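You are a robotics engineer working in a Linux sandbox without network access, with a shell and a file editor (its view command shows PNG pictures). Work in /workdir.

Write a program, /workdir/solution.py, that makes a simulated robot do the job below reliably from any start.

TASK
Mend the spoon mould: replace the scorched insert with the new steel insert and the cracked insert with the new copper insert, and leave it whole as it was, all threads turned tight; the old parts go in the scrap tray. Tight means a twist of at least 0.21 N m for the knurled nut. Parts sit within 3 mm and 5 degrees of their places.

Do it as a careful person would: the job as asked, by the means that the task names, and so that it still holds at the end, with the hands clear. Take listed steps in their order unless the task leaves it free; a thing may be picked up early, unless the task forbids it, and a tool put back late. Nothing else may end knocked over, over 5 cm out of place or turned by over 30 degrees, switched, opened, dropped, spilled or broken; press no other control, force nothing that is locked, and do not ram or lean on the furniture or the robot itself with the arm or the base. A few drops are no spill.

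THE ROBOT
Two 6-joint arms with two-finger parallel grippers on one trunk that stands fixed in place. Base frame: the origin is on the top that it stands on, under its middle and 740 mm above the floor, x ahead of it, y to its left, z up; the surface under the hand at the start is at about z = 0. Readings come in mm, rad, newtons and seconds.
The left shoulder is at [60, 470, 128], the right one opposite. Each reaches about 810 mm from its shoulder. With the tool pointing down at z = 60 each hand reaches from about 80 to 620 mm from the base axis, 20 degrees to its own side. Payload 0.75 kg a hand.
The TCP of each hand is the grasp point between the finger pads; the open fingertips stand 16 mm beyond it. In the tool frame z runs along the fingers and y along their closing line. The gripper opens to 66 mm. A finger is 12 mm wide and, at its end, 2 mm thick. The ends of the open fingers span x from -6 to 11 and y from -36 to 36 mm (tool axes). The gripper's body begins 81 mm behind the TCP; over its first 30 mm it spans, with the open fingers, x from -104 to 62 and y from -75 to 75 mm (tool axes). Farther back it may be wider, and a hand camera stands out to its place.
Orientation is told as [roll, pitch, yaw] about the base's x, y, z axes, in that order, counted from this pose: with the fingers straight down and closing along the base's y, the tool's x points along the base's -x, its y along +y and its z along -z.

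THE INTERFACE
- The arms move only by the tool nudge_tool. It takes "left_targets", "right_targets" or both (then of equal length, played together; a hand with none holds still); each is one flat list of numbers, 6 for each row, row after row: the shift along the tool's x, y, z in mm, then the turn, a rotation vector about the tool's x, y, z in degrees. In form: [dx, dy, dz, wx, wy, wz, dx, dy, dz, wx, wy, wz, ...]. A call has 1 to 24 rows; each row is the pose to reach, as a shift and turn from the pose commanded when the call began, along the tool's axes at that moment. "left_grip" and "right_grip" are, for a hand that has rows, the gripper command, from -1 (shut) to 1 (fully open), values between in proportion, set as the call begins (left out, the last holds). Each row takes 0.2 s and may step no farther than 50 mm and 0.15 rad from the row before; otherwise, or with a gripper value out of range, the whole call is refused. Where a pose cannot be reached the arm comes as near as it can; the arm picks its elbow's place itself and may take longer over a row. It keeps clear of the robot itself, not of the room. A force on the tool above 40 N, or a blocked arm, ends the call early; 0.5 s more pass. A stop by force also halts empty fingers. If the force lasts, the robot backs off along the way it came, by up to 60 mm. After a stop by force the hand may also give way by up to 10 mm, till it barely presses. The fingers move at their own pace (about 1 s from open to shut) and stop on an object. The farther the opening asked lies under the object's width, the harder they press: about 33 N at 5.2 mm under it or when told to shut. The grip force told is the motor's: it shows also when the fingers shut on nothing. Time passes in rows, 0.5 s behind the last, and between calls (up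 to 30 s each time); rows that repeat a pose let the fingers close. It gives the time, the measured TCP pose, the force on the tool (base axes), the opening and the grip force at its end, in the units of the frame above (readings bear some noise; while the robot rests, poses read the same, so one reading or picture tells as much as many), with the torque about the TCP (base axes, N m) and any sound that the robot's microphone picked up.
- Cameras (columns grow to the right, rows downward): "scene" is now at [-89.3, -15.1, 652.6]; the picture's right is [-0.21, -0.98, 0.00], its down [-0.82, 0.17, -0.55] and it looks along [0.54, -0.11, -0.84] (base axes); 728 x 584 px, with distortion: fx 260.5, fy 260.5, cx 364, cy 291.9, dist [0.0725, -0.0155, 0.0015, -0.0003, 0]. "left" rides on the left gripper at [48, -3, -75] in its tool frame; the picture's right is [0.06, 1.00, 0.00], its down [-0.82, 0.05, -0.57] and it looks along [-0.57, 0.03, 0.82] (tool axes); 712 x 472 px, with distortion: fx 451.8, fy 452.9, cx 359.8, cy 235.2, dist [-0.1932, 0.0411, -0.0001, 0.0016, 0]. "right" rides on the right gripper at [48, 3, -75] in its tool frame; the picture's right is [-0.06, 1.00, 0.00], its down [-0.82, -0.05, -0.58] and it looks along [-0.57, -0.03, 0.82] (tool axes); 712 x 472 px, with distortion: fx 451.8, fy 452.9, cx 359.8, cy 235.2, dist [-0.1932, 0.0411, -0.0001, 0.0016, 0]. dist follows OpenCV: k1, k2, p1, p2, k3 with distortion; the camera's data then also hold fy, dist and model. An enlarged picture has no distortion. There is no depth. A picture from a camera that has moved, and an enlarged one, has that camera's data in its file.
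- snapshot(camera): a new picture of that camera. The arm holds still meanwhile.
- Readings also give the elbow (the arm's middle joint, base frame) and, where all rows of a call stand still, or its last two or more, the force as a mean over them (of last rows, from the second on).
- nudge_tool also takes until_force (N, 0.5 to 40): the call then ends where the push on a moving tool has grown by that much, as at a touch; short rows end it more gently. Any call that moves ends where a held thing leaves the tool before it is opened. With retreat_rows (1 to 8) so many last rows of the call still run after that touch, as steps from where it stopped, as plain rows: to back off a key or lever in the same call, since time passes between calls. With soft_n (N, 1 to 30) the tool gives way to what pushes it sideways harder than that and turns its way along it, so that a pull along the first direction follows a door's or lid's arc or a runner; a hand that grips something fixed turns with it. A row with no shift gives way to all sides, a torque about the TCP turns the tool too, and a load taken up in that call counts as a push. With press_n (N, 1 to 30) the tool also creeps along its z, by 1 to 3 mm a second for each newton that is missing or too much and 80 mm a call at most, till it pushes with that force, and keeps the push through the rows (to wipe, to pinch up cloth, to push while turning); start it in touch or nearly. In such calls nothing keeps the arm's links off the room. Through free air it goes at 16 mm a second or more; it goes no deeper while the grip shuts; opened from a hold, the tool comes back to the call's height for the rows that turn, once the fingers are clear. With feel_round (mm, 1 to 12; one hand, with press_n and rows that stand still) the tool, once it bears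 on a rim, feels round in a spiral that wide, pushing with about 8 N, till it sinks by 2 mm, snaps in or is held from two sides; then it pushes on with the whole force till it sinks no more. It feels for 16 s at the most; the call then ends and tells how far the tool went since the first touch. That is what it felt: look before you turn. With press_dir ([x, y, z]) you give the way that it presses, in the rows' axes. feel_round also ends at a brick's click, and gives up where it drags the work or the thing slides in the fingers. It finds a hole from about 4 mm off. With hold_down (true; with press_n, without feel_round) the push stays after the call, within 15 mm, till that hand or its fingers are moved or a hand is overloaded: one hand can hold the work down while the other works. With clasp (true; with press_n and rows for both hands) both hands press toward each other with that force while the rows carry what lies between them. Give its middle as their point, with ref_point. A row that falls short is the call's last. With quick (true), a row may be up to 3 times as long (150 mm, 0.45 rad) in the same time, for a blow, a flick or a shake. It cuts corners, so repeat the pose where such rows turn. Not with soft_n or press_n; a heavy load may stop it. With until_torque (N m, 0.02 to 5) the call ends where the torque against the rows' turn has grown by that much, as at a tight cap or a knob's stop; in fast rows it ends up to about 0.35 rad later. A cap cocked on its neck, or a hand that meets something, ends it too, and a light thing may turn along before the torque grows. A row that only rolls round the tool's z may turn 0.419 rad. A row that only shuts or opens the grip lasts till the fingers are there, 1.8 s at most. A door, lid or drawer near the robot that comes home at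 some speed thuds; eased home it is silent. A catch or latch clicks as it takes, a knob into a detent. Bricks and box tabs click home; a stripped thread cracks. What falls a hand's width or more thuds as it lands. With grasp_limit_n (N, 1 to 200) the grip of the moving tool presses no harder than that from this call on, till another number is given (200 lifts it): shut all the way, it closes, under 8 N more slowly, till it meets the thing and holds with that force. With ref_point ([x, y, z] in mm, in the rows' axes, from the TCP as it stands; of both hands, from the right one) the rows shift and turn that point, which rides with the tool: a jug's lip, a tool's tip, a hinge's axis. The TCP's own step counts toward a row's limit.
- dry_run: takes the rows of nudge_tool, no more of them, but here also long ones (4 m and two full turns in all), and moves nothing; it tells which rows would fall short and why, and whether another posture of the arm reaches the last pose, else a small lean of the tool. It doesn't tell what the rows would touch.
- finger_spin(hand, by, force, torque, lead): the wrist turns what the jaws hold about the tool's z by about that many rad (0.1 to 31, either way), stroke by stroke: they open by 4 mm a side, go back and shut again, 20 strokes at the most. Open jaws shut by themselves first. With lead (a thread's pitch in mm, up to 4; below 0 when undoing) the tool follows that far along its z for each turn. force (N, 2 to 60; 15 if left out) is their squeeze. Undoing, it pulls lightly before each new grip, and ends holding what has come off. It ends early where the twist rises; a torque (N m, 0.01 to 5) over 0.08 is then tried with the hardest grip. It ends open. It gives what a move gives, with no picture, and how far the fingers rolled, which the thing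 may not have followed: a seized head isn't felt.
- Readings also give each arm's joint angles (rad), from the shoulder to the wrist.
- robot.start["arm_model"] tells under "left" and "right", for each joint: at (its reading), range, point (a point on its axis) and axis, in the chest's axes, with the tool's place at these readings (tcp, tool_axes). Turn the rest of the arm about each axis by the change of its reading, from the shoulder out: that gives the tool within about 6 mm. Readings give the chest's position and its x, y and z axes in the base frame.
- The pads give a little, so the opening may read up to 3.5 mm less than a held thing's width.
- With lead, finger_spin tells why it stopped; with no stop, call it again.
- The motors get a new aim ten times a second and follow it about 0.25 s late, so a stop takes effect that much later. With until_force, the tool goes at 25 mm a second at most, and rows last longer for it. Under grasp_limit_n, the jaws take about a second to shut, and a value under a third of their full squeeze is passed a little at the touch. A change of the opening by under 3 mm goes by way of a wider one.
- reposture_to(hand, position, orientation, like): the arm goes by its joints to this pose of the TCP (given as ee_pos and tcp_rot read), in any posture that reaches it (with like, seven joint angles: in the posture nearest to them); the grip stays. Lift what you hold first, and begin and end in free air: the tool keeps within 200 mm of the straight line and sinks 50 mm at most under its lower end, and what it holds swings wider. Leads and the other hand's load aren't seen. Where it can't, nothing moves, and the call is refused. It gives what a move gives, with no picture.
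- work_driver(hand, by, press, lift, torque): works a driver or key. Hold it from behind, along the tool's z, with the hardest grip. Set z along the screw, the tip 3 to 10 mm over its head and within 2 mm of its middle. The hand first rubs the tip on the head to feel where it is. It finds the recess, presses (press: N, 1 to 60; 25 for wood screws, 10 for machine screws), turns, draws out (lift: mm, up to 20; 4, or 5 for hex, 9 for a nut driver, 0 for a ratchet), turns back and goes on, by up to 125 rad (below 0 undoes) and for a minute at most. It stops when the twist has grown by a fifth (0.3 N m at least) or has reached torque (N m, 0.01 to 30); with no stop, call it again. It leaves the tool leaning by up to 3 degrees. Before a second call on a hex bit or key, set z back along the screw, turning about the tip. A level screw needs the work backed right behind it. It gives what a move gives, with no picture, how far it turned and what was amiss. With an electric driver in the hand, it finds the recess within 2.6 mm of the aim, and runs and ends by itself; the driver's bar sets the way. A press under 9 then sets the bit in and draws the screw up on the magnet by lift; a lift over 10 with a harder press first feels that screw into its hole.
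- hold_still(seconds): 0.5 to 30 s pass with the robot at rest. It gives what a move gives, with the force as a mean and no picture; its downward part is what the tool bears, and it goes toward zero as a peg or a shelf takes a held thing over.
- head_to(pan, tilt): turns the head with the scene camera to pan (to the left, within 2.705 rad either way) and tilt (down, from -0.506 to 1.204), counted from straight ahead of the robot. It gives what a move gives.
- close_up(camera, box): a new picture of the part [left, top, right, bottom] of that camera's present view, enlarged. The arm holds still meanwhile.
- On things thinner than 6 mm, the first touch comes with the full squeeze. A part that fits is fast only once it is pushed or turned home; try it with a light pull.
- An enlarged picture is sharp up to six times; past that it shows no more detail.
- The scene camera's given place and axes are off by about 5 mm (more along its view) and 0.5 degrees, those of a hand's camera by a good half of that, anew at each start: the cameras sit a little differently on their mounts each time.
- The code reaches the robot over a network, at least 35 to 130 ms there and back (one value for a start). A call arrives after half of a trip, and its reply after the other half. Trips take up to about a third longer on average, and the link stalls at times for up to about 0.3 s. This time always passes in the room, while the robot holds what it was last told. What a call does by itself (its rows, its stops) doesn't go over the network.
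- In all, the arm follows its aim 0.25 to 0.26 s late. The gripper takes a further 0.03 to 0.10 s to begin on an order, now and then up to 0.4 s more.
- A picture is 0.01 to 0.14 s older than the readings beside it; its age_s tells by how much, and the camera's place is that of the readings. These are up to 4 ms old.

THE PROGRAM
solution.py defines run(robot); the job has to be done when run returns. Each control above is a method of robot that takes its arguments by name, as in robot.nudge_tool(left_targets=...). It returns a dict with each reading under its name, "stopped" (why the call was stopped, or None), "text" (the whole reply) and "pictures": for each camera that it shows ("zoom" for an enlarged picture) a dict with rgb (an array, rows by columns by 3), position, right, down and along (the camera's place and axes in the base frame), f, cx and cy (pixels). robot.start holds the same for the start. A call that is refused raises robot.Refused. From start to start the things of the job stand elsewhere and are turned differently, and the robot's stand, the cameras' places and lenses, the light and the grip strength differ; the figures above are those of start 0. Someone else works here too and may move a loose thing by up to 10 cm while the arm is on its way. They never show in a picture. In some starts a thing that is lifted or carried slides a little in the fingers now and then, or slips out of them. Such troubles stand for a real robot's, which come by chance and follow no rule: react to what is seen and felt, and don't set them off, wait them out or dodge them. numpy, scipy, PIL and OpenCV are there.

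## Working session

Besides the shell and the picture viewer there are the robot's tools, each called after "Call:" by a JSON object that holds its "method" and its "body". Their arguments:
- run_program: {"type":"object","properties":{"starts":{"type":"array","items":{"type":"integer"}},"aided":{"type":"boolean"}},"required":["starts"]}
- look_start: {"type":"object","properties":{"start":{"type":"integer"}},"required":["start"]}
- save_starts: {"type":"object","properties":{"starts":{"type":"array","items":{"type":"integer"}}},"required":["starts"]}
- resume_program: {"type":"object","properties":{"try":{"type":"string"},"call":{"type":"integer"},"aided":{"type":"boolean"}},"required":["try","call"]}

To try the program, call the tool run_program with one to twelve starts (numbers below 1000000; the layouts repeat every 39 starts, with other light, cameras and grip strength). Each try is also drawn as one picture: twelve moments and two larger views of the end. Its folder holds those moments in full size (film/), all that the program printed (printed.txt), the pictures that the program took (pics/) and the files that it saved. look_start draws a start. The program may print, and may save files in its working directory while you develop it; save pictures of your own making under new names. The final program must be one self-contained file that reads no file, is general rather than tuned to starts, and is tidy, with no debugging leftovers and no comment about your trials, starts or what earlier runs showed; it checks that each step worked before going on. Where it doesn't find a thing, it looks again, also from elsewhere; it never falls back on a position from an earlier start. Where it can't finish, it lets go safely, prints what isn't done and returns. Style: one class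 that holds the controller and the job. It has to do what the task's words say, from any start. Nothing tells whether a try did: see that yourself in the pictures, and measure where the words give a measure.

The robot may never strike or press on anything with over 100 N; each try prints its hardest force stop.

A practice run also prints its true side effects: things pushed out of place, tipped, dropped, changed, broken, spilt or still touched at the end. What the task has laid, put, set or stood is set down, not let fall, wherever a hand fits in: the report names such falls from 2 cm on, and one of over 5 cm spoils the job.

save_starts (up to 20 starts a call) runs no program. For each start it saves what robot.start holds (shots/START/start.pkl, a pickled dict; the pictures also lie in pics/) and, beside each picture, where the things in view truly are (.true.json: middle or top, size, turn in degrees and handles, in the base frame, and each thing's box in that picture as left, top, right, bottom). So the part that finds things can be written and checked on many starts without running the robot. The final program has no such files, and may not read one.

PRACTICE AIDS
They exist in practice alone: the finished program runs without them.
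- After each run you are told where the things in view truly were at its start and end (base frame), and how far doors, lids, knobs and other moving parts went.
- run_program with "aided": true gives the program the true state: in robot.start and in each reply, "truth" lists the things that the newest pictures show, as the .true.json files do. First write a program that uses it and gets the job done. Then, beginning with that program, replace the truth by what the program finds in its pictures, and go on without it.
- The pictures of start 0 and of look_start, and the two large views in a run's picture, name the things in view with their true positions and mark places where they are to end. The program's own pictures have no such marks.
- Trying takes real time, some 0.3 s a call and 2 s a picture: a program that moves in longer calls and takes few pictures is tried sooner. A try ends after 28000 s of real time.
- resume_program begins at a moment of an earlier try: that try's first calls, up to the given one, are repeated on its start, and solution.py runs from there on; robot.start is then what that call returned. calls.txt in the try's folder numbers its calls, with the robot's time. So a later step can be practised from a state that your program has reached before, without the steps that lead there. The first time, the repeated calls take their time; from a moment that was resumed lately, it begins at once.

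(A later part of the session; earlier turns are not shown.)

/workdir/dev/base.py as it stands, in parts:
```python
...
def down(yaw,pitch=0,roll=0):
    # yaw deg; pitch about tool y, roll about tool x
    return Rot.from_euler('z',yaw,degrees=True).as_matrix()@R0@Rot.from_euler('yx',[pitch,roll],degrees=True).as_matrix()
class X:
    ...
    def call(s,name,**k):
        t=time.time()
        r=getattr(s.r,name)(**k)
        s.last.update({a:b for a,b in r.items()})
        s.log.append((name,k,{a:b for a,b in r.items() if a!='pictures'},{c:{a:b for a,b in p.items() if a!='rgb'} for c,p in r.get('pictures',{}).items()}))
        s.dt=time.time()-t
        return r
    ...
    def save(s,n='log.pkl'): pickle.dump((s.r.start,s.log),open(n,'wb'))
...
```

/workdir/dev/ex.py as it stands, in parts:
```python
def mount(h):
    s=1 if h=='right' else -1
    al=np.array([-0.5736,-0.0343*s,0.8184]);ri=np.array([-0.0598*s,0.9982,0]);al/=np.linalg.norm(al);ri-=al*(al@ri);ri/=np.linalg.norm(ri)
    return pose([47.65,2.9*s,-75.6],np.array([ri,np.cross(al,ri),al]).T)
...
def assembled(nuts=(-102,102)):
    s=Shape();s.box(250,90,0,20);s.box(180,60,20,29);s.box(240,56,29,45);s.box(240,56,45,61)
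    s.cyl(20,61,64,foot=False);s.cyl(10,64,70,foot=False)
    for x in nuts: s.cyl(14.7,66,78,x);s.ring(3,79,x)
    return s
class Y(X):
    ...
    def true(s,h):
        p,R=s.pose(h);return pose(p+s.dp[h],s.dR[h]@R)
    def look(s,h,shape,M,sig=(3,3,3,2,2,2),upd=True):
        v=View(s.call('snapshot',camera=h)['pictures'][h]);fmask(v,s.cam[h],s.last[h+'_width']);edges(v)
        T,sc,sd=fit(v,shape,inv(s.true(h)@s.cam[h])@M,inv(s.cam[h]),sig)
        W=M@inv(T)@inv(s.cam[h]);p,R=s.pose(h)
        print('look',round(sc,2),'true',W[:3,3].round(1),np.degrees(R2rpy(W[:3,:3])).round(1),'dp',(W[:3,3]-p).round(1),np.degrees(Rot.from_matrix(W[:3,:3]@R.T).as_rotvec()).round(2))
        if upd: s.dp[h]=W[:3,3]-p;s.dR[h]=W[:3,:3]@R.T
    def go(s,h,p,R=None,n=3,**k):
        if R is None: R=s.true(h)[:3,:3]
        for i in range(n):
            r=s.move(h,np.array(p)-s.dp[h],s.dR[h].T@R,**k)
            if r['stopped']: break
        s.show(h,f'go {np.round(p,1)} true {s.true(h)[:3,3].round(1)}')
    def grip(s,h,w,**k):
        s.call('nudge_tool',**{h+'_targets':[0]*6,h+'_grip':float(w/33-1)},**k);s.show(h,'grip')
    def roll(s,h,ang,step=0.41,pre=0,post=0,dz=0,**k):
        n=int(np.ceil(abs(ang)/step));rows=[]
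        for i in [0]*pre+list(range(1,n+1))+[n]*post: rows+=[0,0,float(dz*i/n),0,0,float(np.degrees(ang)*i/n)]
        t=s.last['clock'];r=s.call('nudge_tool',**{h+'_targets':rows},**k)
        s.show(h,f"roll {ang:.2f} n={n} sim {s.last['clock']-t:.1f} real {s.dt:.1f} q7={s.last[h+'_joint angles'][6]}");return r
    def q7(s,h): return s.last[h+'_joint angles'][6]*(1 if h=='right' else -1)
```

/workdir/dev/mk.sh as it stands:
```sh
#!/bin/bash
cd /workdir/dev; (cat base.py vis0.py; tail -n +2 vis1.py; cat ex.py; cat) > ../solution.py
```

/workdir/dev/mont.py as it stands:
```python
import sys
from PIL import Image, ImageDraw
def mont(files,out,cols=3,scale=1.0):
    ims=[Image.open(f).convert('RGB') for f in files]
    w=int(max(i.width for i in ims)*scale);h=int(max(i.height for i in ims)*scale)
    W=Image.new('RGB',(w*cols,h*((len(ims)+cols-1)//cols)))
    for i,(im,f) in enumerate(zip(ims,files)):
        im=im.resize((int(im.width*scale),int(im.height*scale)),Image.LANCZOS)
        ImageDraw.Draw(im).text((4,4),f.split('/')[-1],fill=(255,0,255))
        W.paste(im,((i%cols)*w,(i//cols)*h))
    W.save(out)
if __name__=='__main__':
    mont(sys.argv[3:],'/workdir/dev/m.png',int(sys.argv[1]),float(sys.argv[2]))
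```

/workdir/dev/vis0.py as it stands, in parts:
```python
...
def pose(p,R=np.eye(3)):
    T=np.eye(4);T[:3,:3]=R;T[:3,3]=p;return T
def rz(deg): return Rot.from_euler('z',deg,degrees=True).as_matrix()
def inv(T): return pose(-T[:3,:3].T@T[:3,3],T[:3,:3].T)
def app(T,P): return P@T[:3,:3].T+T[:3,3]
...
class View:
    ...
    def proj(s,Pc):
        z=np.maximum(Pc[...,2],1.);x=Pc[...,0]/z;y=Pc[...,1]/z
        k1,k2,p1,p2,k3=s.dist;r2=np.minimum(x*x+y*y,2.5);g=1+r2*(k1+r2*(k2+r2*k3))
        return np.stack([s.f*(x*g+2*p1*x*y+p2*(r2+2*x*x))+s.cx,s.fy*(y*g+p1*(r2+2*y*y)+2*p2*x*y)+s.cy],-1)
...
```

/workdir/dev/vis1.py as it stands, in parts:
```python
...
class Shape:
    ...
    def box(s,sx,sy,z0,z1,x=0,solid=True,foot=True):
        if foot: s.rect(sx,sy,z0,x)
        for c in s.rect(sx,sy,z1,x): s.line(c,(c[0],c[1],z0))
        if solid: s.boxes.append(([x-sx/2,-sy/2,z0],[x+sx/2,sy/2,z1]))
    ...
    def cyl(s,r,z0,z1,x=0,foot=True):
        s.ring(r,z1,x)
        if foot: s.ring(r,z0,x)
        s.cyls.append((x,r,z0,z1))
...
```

View /workdir/dev/m.png

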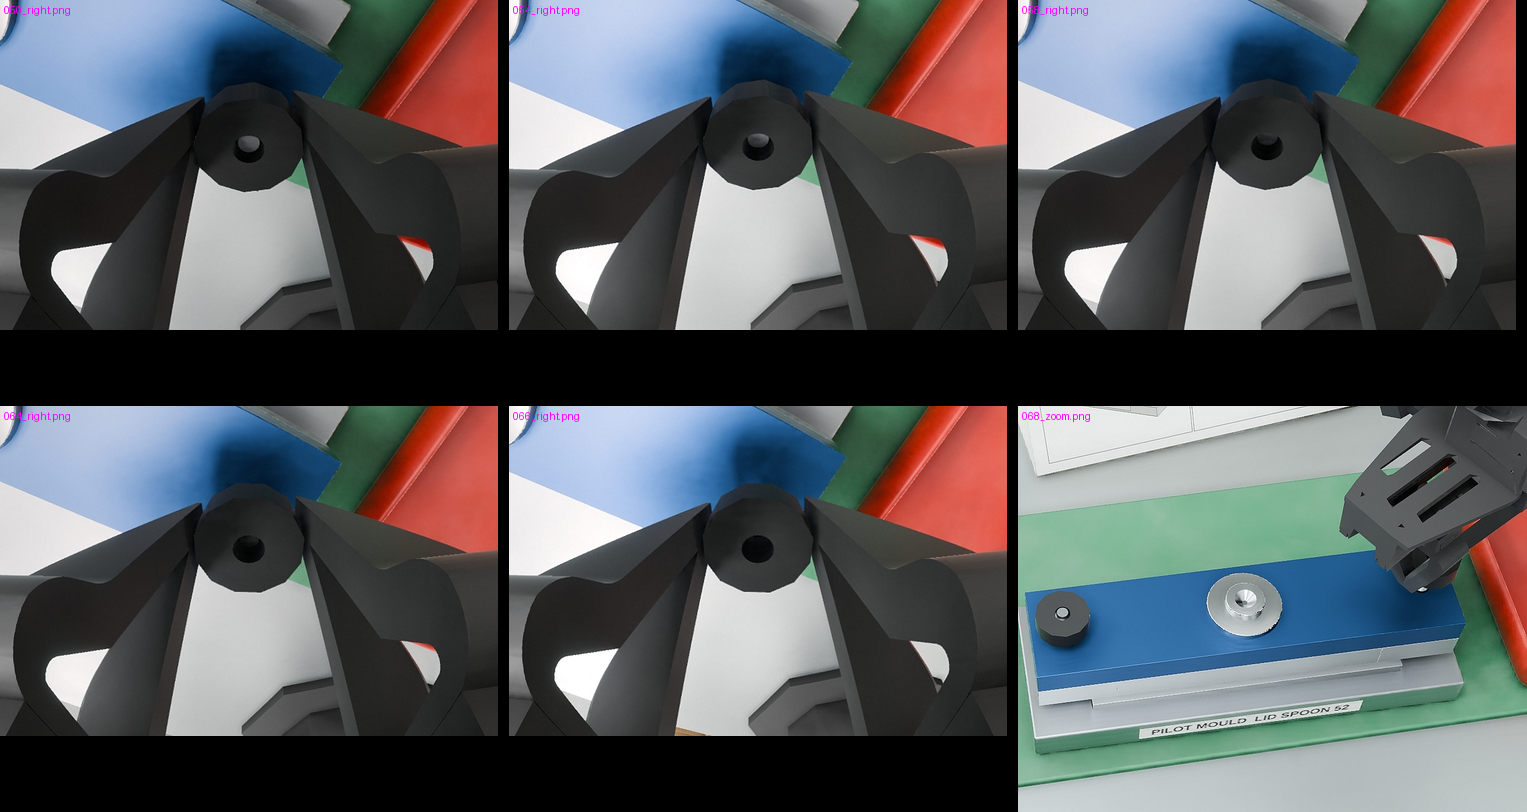

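```bash
cd /workdir/dev; tail -4 ../runs/007_start6/calls.txt; cat >> ex.py <<'EOF'
    def zoom(s,p,half=70):
        v=View(s.scene);uv=v.proj(app(inv(v.T),np.array(p,float)));k=half*v.f/np.linalg.norm(v.T[:3,3]-p)
        return s.call('close_up',camera='scene',box=[int(uv[0]-k*1.25),int(uv[1]-k),int(uv[0]+k*1.25),int(uv[1]+k)])
    def unroll(s,h,yaw):
        q=s.q7(h);cur=np.degrees(s.last[h+'_tcp_rot'][2]);d=(cur-yaw+180)%360-180;d=np.radians(d)
        if q+d>3: d-=2*np.pi
        if q+d<-3: d+=2*np.pi
        s.roll(h,d)
EOF
./mk.sh <<'EOF'
def run(robot):
    cam={h:mount(h) for h in ('left','right')};cam['right'][:3,3]+=[-1.8,.7,.6];cam['left'][:3,3]+=[.9,-.8,1.2]
    x=Y(robot,cam);h='right'
    x.dp[h]=np.array([3.4,-.5,-2.9]);x.dR[h]=Rot.from_rotvec(np.radians([-3.2,-2.8,2.15])).as_matrix()
    x.scene=x.call('snapshot',camera='scene')['pictures']['scene']
    M=pose([267,-149,6],rz(-90))
    try:
        x.go(h,x.true(h)[:3,3]+[0,0,30],n=1);x.unroll(h,60)
        x.call('snapshot',camera=h)
        def setdown(p):
            x.go(h,[p[0],p[1],120],down(60),n=1);x.go(h,[p[0],p[1],30],down(60),n=2);x.go(h,[p[0],p[1],8],n=1,step=4,until_force=4);x.grip(h,50);x.go(h,[p[0],p[1],60],n=1)
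            r=x.call('snapshot',camera=h);print([(t['centre'],t['yaw'],t['foot_top_z']) for t in r['truth'] if 'nut' in t['name']])
            x.go(h,[p[0],p[1],120],n=1)
        setdown([160,-330])
        n=app(M,np.array([-102,0,80.]))
        x.go(h,n+[0,0,25],down(-30));x.look(h,assembled([-102]),M);x.grip(h,42)
        x.go(h,n+[0,0,1],down(-30),step=8)
        for i in range(7):
            x.roll(h,2.92-x.q7(h),0.418,pre=1,right_grip=39/33-1)
            x.roll(h,-2.92-x.q7(h),0.418,pre=2,right_grip=24/33-1,dz=-1.2)
        x.go(h,x.true(h)[:3,3]+[0,0,35],n=1,step=6,until_force=15);x.unroll(h,60)
        setdown([200,-290])
        x.grip(h,66)
        c=app(M,np.array([0,0,65.]))
        P=assembled([])
        x.go(h,c+[0,-40,70],down(90));x.look(h,P,M);x.zoom(c,130)
        x.go(h,c+[0,0,30],down(90));x.look(h,P,M)
        x.go(h,c,down(90),step=8);x.look(h,P,M,upd=False)
        x.grip(h,0);x.call('snapshot',camera=h)
        for dz in (6,12,20,30,45):
            x.go(h,c+[0,0,dz],down(90),n=2,step=5);r=x.call('snapshot',camera=h);print([t for t in r['truth'] if 'plate' in t['name']])
        x.zoom(c,130)
    finally: x.save()
EOF
```

```text
49 90.5 s snapshot
50 91.4 s nudge_tool
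51 91.5 s snapshot
52 91.5 s close_up
```

Call:
{"method": "resume_program", "body": {"try": "runs/007_start6", "call": 50, "aided": true}}

```text
start 6: the program ran to its end; ended at 199 s after 76 calls; force stops 0; side effects: mould cover is still touched; picture: runs/008_start6/film.png
truly, at the start (base frame, mm): mould bolster middle [267.0, -149.0, 45.0], turned -90.0 degrees; steel insert middle [295.0, 53.0, 17.0], turned 159.0 degrees; copper insert middle [344.0, 149.0, 17.0], turned 114.0 degrees; retainer frame middle [267.0, -149.0, 43.0], turned -90.0 degrees; sprue plate middle [267.0, -149.0, 63.0], turned -90.0 degrees; knurled nut middle [267.0, -47.0, 75.0], turned -90.0 degrees; knurled nut middle [268.0, -251.0, 75.0], turned -90.0 degrees; mould scrap top [306.0, -376.0, 10.0], turned -89.0 degrees; scrap tray middle [306.0, -376.0, 21.0], turned -89.0 degrees; red spoon case middle [367.0, 350.0, 10.0], turned 178.0 degrees; mould leaflet middle [550.0, -245.0, 133.0], turned -82.0 degrees; yellow spoon case middle [488.0, 310.0, 10.0], turned -174.0 degrees; green spoon case middle [627.0, 410.0, 10.0], turned 172.0 degrees; blue t-shirt middle [331.0, -700.0, 22.0], its own corners (two of the hem, then the upper outer ends) [[491.0, -810.0, 40.0], [221.0, -801.0, 34.0], [174.0, -678.0, 20.0], [469.0, -654.0, 36.0]], the middle of its top edge [297.0, -576.0, 44.0], 23% lying open; laundry basket middle [335.0, -700.0, 25.0], turned -90.0 degrees; service board middle [303.0, -141.0, 3.0], turned -89.0 degrees
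truly, at the end (base frame, mm): mould bolster middle [267.0, -150.0, 45.0], turned -90.0 degrees; steel insert middle [294.0, 52.0, 17.0], turned 159.0 degrees; copper insert middle [344.0, 148.0, 17.0], turned 114.0 degrees; retainer frame middle [266.0, -150.0, 43.0], turned -90.0 degrees; sprue plate middle [266.0, -148.0, 111.0], turned -90.0 degrees; knurled nut middle [198.0, -297.0, 9.0], turned -87.0 degrees; knurled nut middle [160.0, -331.0, 9.0], turned -80.0 degrees; scorched insert middle [266.0, -107.0, 39.0], turned -90.0 degrees; cracked insert middle [267.0, -193.0, 39.0], turned -90.0 degrees; mould scrap top [314.0, -382.0, 10.0], turned -90.0 degrees; service board middle [302.0, -142.0, 3.0], turned -89.0 degrees; scrap tray middle [314.0, -382.0, 21.0], turned -90.0 degrees; mould leaflet middle [550.0, -245.0, 133.0], turned -82.0 degrees; red spoon case middle [367.0, 350.0, 10.0], turned 178.0 degrees; yellow spoon case middle [488.0, 310.0, 10.0], turned -174.0 degrees; green spoon case middle [627.0, 410.0, 10.0], turned 172.0 degrees
-0.01] w 50.5 0.1 None
45 grip 178.7 [196.8, -292.9, 125.9] [ 4.8  1.5 58.6] F [1.8, 2.0, -6.5] T [0.19, -0.14, -0.03] w 66.0 0.0 None
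48 go [ 267. -189.  141.] true [ 268.6 -187.4  140.6] 181.8 [265.1, -189.7, 146.5] [ 3.4 -2.5 88.5] F [2.6, 2.2, 3.8] T [-0.21, 0.12, 0.04] w 66.0 0.2 None
look 0.82 true [ 269.4 -187.4  143. ] [-0.1  0.5 90.2] dp [ 4.3  2.3 -3.5] [-3.05 -3.46  1.65]
53 go [ 267. -149.  101.] true [ 267.6 -146.5  100.1] 184.5 [263.3, -148.8, 103.6] [ 3.5 -3.1 88.2] F [-0.5, -1.3, 2.4] T [-0.21, 0.13, 0.01] w 66.0 0.2 None
look 0.78 true [ 267.1 -146.1   99.1] [ 0.1 -0.4 90.4] dp [ 3.8  2.7 -4.5] [-2.71 -3.38  2.16]
57 go [ 267. -149.   71.] true [ 266.5 -149.1   69.4] 187.6 [262.7, -151.8, 73.9] [ 3.5 -2.4 87.7] F [-1.3, -0.4, 1.7] T [0.2, -0.15, -0.01] w 66.0 0.0 None
look 0.74 true [ 266.2 -149.2   69.5] [ 0.1  0.2 90.3] dp [ 3.5  2.6 -4.4] [-2.64 -3.38  2.5 ]
59 grip 189.6 [263.1, -152.0, 73.7] [ 3.5 -2.4 87.8] F [1.2, 0.6, 5.3] T [-0.12, -0.19, 0.02] w 55.8 32.2 None
62 go [ 267. -149.   77.] true [ 267.1 -149.7   73.1] 191.5 [263.3, -152.4, 77.6] [ 3.9 -1.9 87.9] F [0.0, -0.6, -10.7] T [0.31, -0.18, -0.02] w 55.8 33.1 None
[{'name': 'sprue plate', 'centre': [266.0, -150.0, 67.0], 'size': [240.0, 56.0, 25.0], 'yaw': -90.0, 'tilt': 1, 'foot_top_z': [53.0, 81.0]}]
65 go [ 267. -149.   83.] true [ 266.7 -149.9   83. ] 193.5 [262.9, -152.6, 87.5] [ 3.6 -2.5 87.9] F [6.5, 8.4, -13.9] T [0.33, -0.16, 0.17] w 55.8 33.1 None
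[{'name': 'sprue plate', 'centre': [266.0, -150.0, 77.0], 'size': [240.0, 56.0, 25.0], 'yaw': -90.0, 'tilt': 0, 'foot_top_z': [65.0, 90.0]}]
68 go [ 267. -149.   91.] true [ 266.8 -149.8   90.9] 195.3 [263.0, -152.5, 95.4] [ 3.6 -2.3 87.8] F [3.4, 2.9, -14.4] T [0.3, -0.11, 0.13] w 55.8 33.0 None
[{'name': 'sprue plate', 'centre': [266.0, -150.0, 85.0], 'size': [240.0, 56.0, 25.0], 'yaw': -90.0, 'tilt': 0, 'foot_top_z': [72.0, 97.0]}]
71 go [ 267. -149.  101.] true [ 266.9 -149.4  101.5] 197.3 [263.1, -152.1, 106.0] [ 3.4 -2.6 87.6] F [1.5, 1.0, -14.1] T [0.26, -0.13, 0.1] w 55.8 32.9 None
[{'name': 'sprue plate', 'centre': [266.0, -149.0, 96.0], 'size': [240.0, 56.0, 25.0], 'yaw': -90.0, 'tilt': 0, 'foot_top_z': [83.0, 109.0]}]
74 go [ 267. -149.  116.] true [ 266.5 -148.4  117. ] 199.2 [262.7, -151.1, 121.5] [ 3.5 -3.  87.7] F [4.2, 5.2, -11.9] T [0.08, -0.1, 0.0] w 55.8 33.1 None
[{'name': 'sprue plate', 'centre': [266.0, -148.0, 111.0], 'size': [240.0, 56.0, 25.0], 'yaw': -90.0, 'tilt': 1, 'foot_top_z': [97.0, 125.0]}]
```

```bash
cd /workdir; cut -c1-200 runs/008_start6/printed.txt | head -30;  python3 dev/mont.py 3 0.7 $(ls runs/008_start6/pics/*{right,zoom}.png | sort | tail -15)
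```

```text
2 go [ 265.1 -252.2  124.6] true [ 264.4 -253.6  123.2] 92.5 [261.0, -253.1, 126.1] [  -3.6   -2.9 -151.2] F [1.3, 1.9, -7.0] T [0.21, -0.13, 0.03] w 29.0 14.8 None
3 roll 2.60 n=7 sim 1.9 real 3.4 q7=-0.316 94.4 [261.5, -253.8, 128.6] [ 4.6  0.5 60.7] F [-0.2, 1.1, -7.7] T [0.12, -0.21, -0.01] w 29.0 14.6 None
5 go [ 160 -330  120] true [ 163.3 -326.   123.8] 96.0 [159.9, -325.5, 126.7] [ 3.8 -2.6 57. ] F [7.2, 6.8, 0.2] T [0.19, -0.21, 0.0] w 29.0 15.0 None
7 go [ 160 -330   30] true [ 159.3 -330.5   28.4] 98.1 [155.9, -330.0, 31.3] [ 4.  -1.  57.6] F [-3.1, -1.8, 4.3] T [-0.2, 0.15, 0.02] w 29.0 14.7 None
8 go [ 160 -330    8] true [ 160.4 -329.5   15.7] 100.0 [157.0, -329.0, 18.6] [ 4.2 -1.1 57.4] F [-1.1, -0.2, 0.5] T [0.05, -0.29, 0.03] w 29.0 15.5 stopped in row 6 (right hand): the force on the too
9 grip 101.1 [151.3, -324.8, 19.3] [ 5.4 -1.1 56.1] F [-10.4, 6.9, 11.5] T [-0.19, 0.09, -0.26] w 47.8 0.1 None
10 go [ 160 -330   60] true [ 161.3 -335.1   53.9] 102.1 [157.9, -334.6, 56.8] [ 4.2 -0.2 57.4] F [0.2, 1.6, -7.6] T [0.17, -0.05, -0.05] w 50.0 0.0 None
[([266.0, -47.0, 75.0], -90.0, [67.0, 84.0]), ([160.0, -331.0, 9.0], -80.0, [0.0, 17.0])]
12 go [ 160 -330  120] true [ 161.2 -330.7  118.9] 103.3 [157.8, -330.2, 121.8] [ 4.2 -0.3 57.4] F [2.8, 1.9, -7.2] T [0.23, -0.07, 0.01] w 50.0 0.1 None
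15 go [267. -47. 111.] true [266.8 -44.1 109.8] 108.2 [263.4, -43.6, 112.7] [  1.4   4.3 -32. ] F [2.8, 4.0, 4.2] T [-0.3, 0.08, 0.03] w 50.0 0.0 None
look 0.79 true [266.9 -41.3 106.8] [  1.1  -0.1 -30.5] dp [ 3.5  2.3 -5.9] [-2.5  -3.57  1.48]
17 grip 109.4 [263.4, -43.7, 111.6] [  1.5   4.2 -32. ] F [1.7, 4.6, 3.4] T [-0.21, 0.17, 0.01] w 42.0 0.1 None
20 go [267. -47.  87.] true [267.  -47.3  86.5] 112.1 [263.5, -49.6, 92.4] [  0.2   4.5 -31.4] F [-1.1, 0.1, 4.2] T [-0.24, 0.07, 0.04] w 42.0 0.1 None
21 roll 1.31 n=4 sim 1.5 real 2.0 q7=2.911 113.6 [264.1, -49.7, 91.3] [  -4.2    1.4 -106.1] F [0.6, 1.4, 4.3] T [-0.21, 0.13, 0.03] w 39.0 0.0 None
22 roll -5.83 n=14 sim 4.0 real 16.6 q7=-2.896 117.6 [264.0, -49.5, 91.6] [  -4.5   -0.6 -133.3] F [-0.4, 1.0, 4.3] T [0.01, 0.08, -0.05] w 27.5 17.9 None
23 roll 5.82 n=14 sim 3.8 real 6.9 q7=2.894 121.4 [263.8, -50.8, 90.6] [  -4.2    1.2 -105. ] F [-2.0, -4.1, 0.3] T [0.0, 0.07, -0.04] w 39.5 0.1 None
24 roll -5.81 n=14 sim 4.1 real 19.8 q7=-2.89 125.5 [263.0, -50.4, 91.4] [  -4.3   -1.  -133.4] F [-2.2, -1.0, 6.0] T [0.29, -0.09, -0.07] w 28.2 19.6 None
25 roll 5.81 n=14 sim 3.8 real 6.4 q7=2.887 129.3 [263.3, -50.7, 90.3] [  -4.2    1.2 -104.6] F [-2.1, -4.5, 0.7] T [0.0, -0.06, 0.03] w 39.2 0.1 None
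26 roll -5.81 n=14 sim 4.1 real 18.2 q7=-2.896 133.4 [262.9, -50.2, 91.3] [  -4.3   -1.2 -133.1] F [1.7, 4.2, 7.0] T [-0.1, -0.08, -0.03] w 28.8 25.2 None
27 roll 5.82 n=14 sim 3.8 real 6.4 q7=2.902 137.2 [263.2, -50.7, 89.7] [  -4.3    1.  -105.5] F [-1.4, -1.8, 1.1] T [-0.06, -0.06, 0.0] w 38.8 0.1 None
28 roll -5.82 n=14 sim 4.0 real 16.7 q7=-2.894 141.2 [262.9, -50.1, 91.0] [  -4.3   -1.2 -133.2] F [0.6, 1.9, 4.4] T [0.07, -0.05, -0.02] w 27.0 15.9 None
29 roll 5.81 n=14 sim 3.7 real 6.1 q7=2.894 144.9 [263.9, -50.7, 90.5] [  -4.3    0.9 -105. ] F [-0.2, -0.3, 1.4] T [-0.12, 0.03, 0.02] w 39.0 0.1 None
30 roll -5.81 n=14 sim 4.0 real 17.5 q7=-2.892 148.9 [262.8, -50.4, 91.7] [  -4.3   -1.3 -133.3] F [-0.1, 1.4, 5.8] T [0.22, -0.08, -0.07] w 28.5 25.4 None
31 roll 5.81 n=14 sim 3.7 real 6.1 q7=2.892 152.6 [263.6, -50.7, 91.8] [  -4.3    0.9 -104.9] F [-1.6, -1.8, -0.2] T [0.04, -0.06, 0.01] w 38.5 0.1 None
32 roll -5.81 n=14 sim 4.0 real 16.8 q7=-2.894 156.6 [263.5, -49.9, 92.6] [  -4.4   -1.1 -133.3] F [-0.4, -2.4, 0.0] T [0.2, -0.15, -0.04] w 27.5 16.5 None
33 roll 5.81 n=14 sim 3.7 real 5.8 q7=2.892 160.3 [264.0, -50.6, 92.7] [  -4.4    0.9 -104.9] F [-2.1, -3.1, -1.1] T [0.19, -0.13, -0.01] w 38.5 0.0 None
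34 roll -5.81 n=14 sim 4.0 real 18.3 q7=-2.89 164.3 [263.5, -50.1, 93.2] [  -4.2   -1.3 -133.4] F [-1.0, 0.1, 0.0] T [0.25, -0.06, -0.05] w 28.2 20.0 None
35 go [267.  -47.8 122.3] true [266.6 -49.8 107.6] 166.3 [263.1, -52.1, 113.5] [  -3.7   -3.1 -132.7] F [-0.2, 3.6, -5.6] T [0.16, -0.07, -0.01] w 28.5 19.5 None
36 roll 2.92 n=8 sim 2.2 real 3.5 q7=0.009 168.5 [263.3, -52.3, 114.7] [ 4.2  2.1 60.9] F [-0.2, 0.6, -6.2] T [0.19, -0.24, -0.02] w 28.5 18.9 None
37 go [ 200 -290  120] true [ 198.1 -285.3  124.6] 170.9 [194.6, -287.6, 130.5] [ 4.5 -2.  57.6] F [5.6, 8.7, -0.3] T [0.16, -0.22, -0.06] w 28.5 19.8 None
```

View /workdir/dev/m.png

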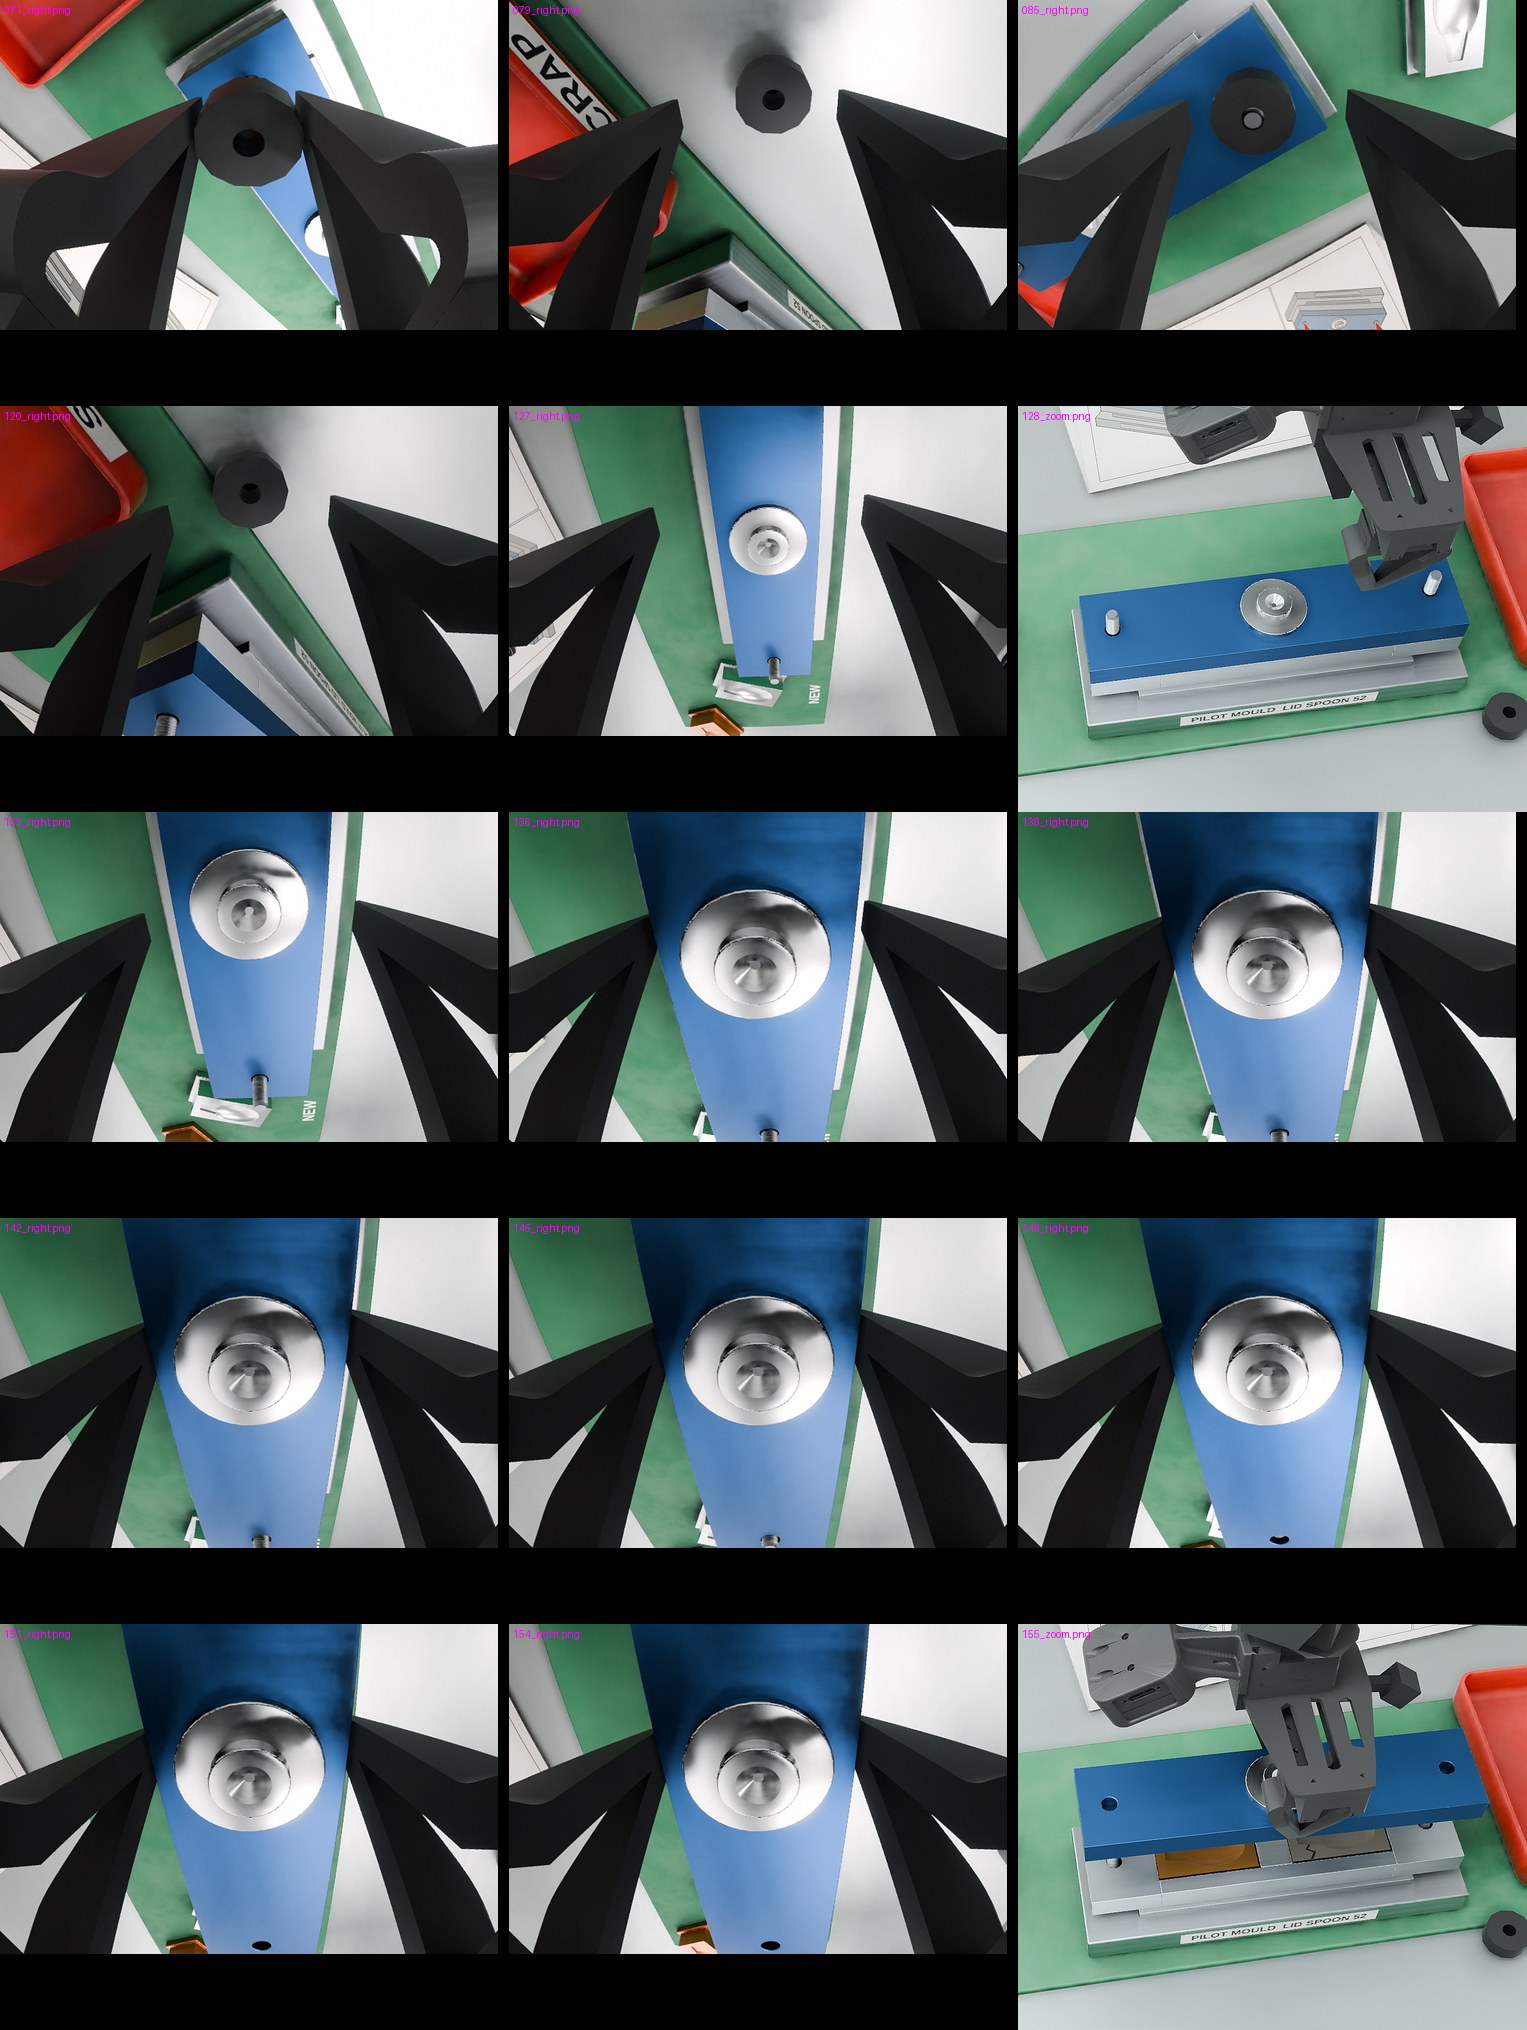

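```bash
cd /workdir/dev; tail -4 ../runs/008_start6/calls.txt; ./mk.sh <<'EOF'
def run(robot):
    cam={h:mount(h) for h in ('left','right')};cam['right'][:3,3]+=[-1.8,.7,.6];cam['left'][:3,3]+=[.9,-.8,1.2]
    x=Y(robot,cam);h='right'
    x.dp[h]=np.array([3.6,2.6,-4.5]);x.dR[h]=Rot.from_rotvec(np.radians([-2.7,-3.4,2.2])).as_matrix()
    x.scene=x.call('snapshot',camera='scene')['pictures']['scene']
    M=pose([267,-149,6],rz(-90))
    def snap():
        r=x.call('snapshot',camera=h);print([(t['name'],t['centre'],t['yaw'],t['tilt'],t['foot_top_z']) for t in r['truth'] if t['name'][-5:] in('plate','frame','nsert')])
    def setdown(p,z):
        x.go(h,[p[0],p[1],125],down(90),n=1);x.go(h,[p[0],p[1],z+15],down(90),n=2);snap();x.go(h,[p[0],p[1],z-12],n=1,step=4,until_force=6);x.grip(h,66);x.go(h,[p[0],p[1],z+35],n=1,step=8)
        snap();x.go(h,[p[0],p[1]-60,120],n=1);snap()
    try:
        setdown([145,-150],20)
        c=app(M,np.array([0,0,49.]))
        P=Shape();P.box(250,90,0,20);P.box(180,60,20,29);P.box(240,56,29,45)
        for s in (-102,102): P.cyl(4,45,79,s)
        x.zoom(c,125);x.zoom(c+[0,60,0],62);x.zoom(c+[0,-60,0],62)
        x.go(h,c+[-40,0,70],down(0),n=2);x.look(h,P,M)
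        x.go(h,c+[0,-40,70],down(90),n=2);x.look(h,P,M)
        x.go(h,c+[0,0,30],down(90));x.look(h,P,M)
        x.go(h,c,down(90),step=8);x.look(h,P,M,upd=False)
        x.grip(h,0);x.call('snapshot',camera=h)
        for dz in (8,16,30,45,60):
            x.go(h,c+[0,0,dz],down(90),n=2,step=5);snap()
        x.zoom(c,130)
        setdown([50,-200],20)
        x.zoom(c,125);x.zoom(c+[0,60,0],62);x.zoom(c+[0,-60,0],62)
        for d,yaw in (([-40,0,80],0),([-40,60,60],0),([-40,-60,60],0),([0,-90,70],90),([0,0,70],90),([0,70,70],-90),([-30,-30,70],45)):
            x.go(h,c+d,down(yaw),n=1);snap()
    finally: x.save()
EOF
```

```text
123 198.5 s nudge_tool
124 199.2 s nudge_tool
125 199.3 s snapshot
126 199.3 s close_up
```

Call:
{"method": "resume_program", "body": {"try": "runs/008_start6", "call": 124, "aided": true}}

```text
start 6: the program ran to its end; ended at 268 s after 80 calls; force stops 0; side effects: none; picture: runs/009_start6/film.png
truly, at the start (base frame, mm): mould bolster middle [267.0, -149.0, 45.0], turned -90.0 degrees; steel insert middle [295.0, 53.0, 17.0], turned 159.0 degrees; copper insert middle [344.0, 149.0, 17.0], turned 114.0 degrees; retainer frame middle [267.0, -149.0, 43.0], turned -90.0 degrees; sprue plate middle [267.0, -149.0, 63.0], turned -90.0 degrees; knurled nut middle [267.0, -47.0, 75.0], turned -90.0 degrees; knurled nut middle [268.0, -251.0, 75.0], turned -90.0 degrees; mould scrap top [306.0, -376.0, 10.0], turned -89.0 degrees; scrap tray middle [306.0, -376.0, 21.0], turned -89.0 degrees; red spoon case middle [367.0, 350.0, 10.0], turned 178.0 degrees; mould leaflet middle [550.0, -245.0, 133.0], turned -82.0 degrees; yellow spoon case middle [488.0, 310.0, 10.0], turned -174.0 degrees; green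 spoon case middle [627.0, 410.0, 10.0], turned 172.0 degrees; blue t-shirt middle [331.0, -700.0, 22.0], its own corners (two of the hem, then the upper outer ends) [[491.0, -810.0, 40.0], [221.0, -801.0, 34.0], [174.0, -678.0, 20.0], [469.0, -654.0, 36.0]], the middle of its top edge [297.0, -576.0, 44.0], 23% lying open; laundry basket middle [335.0, -700.0, 25.0], turned -90.0 degrees; service board middle [303.0, -141.0, 3.0], turned -89.0 degrees
truly, at the end (base frame, mm): mould bolster middle [265.0, -150.0, 45.0], turned -90.0 degrees; steel insert middle [294.0, 52.0, 17.0], turned 159.0 degrees; copper insert middle [343.0, 147.0, 17.0], turned 114.0 degrees; retainer frame middle [47.0, -212.0, 8.0], turned -90.0 degrees; sprue plate middle [145.0, -149.0, 13.0], turned -89.0 degrees; knurled nut middle [198.0, -297.0, 9.0], turned -87.0 degrees; knurled nut middle [160.0, -331.0, 9.0], turned -80.0 degrees; scorched insert middle [265.0, -107.0, 39.0], turned -90.0 degrees; cracked insert middle [264.0, -193.0, 39.0], turned -90.0 degrees; mould scrap top [314.0, -382.0, 10.0], turned -90.0 degrees; service board middle [302.0, -142.0, 3.0], turned -89.0 degrees; red spoon case middle [367.0, 350.0, 10.0], turned 178.0 degrees; scrap tray middle [314.0, -382.0, 21.0], turned -90.0 degrees; mould leaflet middle [550.0, -245.0, 133.0], turned -82.0 degrees; yellow spoon case middle [488.0, 310.0, 10.0], turned -174.0 degrees; green spoon case middle [627.0, 410.0, 10.0], turned 172.0 degrees
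343.0, 147.0, 17.0], 114.0, 0, [6.0, 29.0]), ('retainer frame', [47.0, -212.0, 8.0], -90.0, 0, [0.0, 16.0]), ('sprue plate', [145.0, -149.0, 13.0], -89.0, 0, [0.0, 25.0]), ('scorched insert', [265.0, -107.0, 39.0], -90.0, 0, [28.0, 51.0]), ('cracked insert', [264.0, -193.0, 39.0], -90.0, 0, [28.0, 51.0])]
66 go [ 267. -239.  125.] true [ 265.8 -241.6  123.1] 255.1 [259.7, -243.0, 127.2] [ 2.1 -2.9 87.2] F [3.3, 3.8, -4.8] T [0.15, -0.24, -0.04] w 66.0 0.0 None
[('steel insert', [294.0, 52.0, 17.0], 159.0, 0, [6.0, 29.0]), ('copper insert', [343.0, 147.0, 17.0], 114.0, 0, [6.0, 29.0]), ('retainer frame', [47.0, -212.0, 8.0], -90.0, 0, [0.0, 16.0]), ('sprue plate', [145.0, -149.0, 13.0], -89.0, 0, [0.0, 25.0]), ('scorched insert', [265.0, -107.0, 39.0], -90.0, 0, [28.0, 51.0]), ('cracked insert', [264.0, -193.0, 39.0], -90.0, 0, [28.0, 51.0])]
68 go [ 267. -149.  125.] true [ 266.1 -152.4  133.4] 256.5 [260.0, -153.8, 137.5] [ 0.9 -3.5 87.8] F [-6.1, -8.7, -2.1] T [0.18, -0.09, -0.01] w 66.0 0.1 None
[('steel insert', [294.0, 52.0, 17.0], 159.0, 0, [6.0, 29.0]), ('copper insert', [343.0, 147.0, 17.0], 114.0, 0, [6.0, 29.0]), ('retainer frame', [47.0, -212.0, 8.0], -90.0, 0, [0.0, 16.0]), ('sprue plate', [145.0, -149.0, 13.0], -89.0, 0, [0.0, 25.0]), ('scorched insert', [265.0, -107.0, 39.0], -90.0, 0, [28.0, 51.0]), ('cracked insert', [264.0, -193.0, 39.0], -90.0, 0, [28.0, 51.0])]
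71 go [267. -79. 125.] true [265.8 -91.4 126.9] 262.5 [259.7, -92.8, 131.0] [  -2.7    1.2 -124.8] F [-6.0, -10.8, -3.3] T [0.27, -0.07, -0.07] w 66.0 0.1 None
[('steel insert', [294.0, 52.0, 17.0], 159.0, 0, [6.0, 29.0]), ('copper insert', [343.0, 147.0, 17.0], 114.0, 0, [6.0, 29.0]), ('retainer frame', [47.0, -212.0, 8.0], -90.0, 0, [0.0, 16.0]), ('sprue plate', [145.0, -149.0, 13.0], -89.0, 0, [0.0, 25.0]), ('scorched insert', [265.0, -107.0, 39.0], -90.0, 0, [28.0, 51.0]), ('cracked insert', [264.0, -193.0, 39.0], -90.0, 0, [28.0, 51.0])]
79 go [ 237. -179.  125.] true [257.8 -87.1 125.5] 267.9 [251.7, -88.5, 129.6] [  -0.9    1.3 -122.1] F [3.0, 4.1, 3.5] T [-0.23, 0.17, -0.03] w 66.0 0.2 None
[('steel insert', [294.0, 52.0, 17.0], 159.0, 0, [6.0, 29.0]), ('copper insert', [343.0, 147.0, 17.0], 114.0, 0, [6.0, 29.0]), ('retainer frame', [47.0, -212.0, 8.0], -90.0, 0, [0.0, 16.0]), ('sprue plate', [145.0, -149.0, 13.0], -89.0, 0, [0.0, 25.0]), ('scorched insert', [265.0, -107.0, 39.0], -90.0, 0, [28.0, 51.0]), ('cracked insert', [264.0, -193.0, 39.0], -90.0, 0, [28.0, 51.0])]
```

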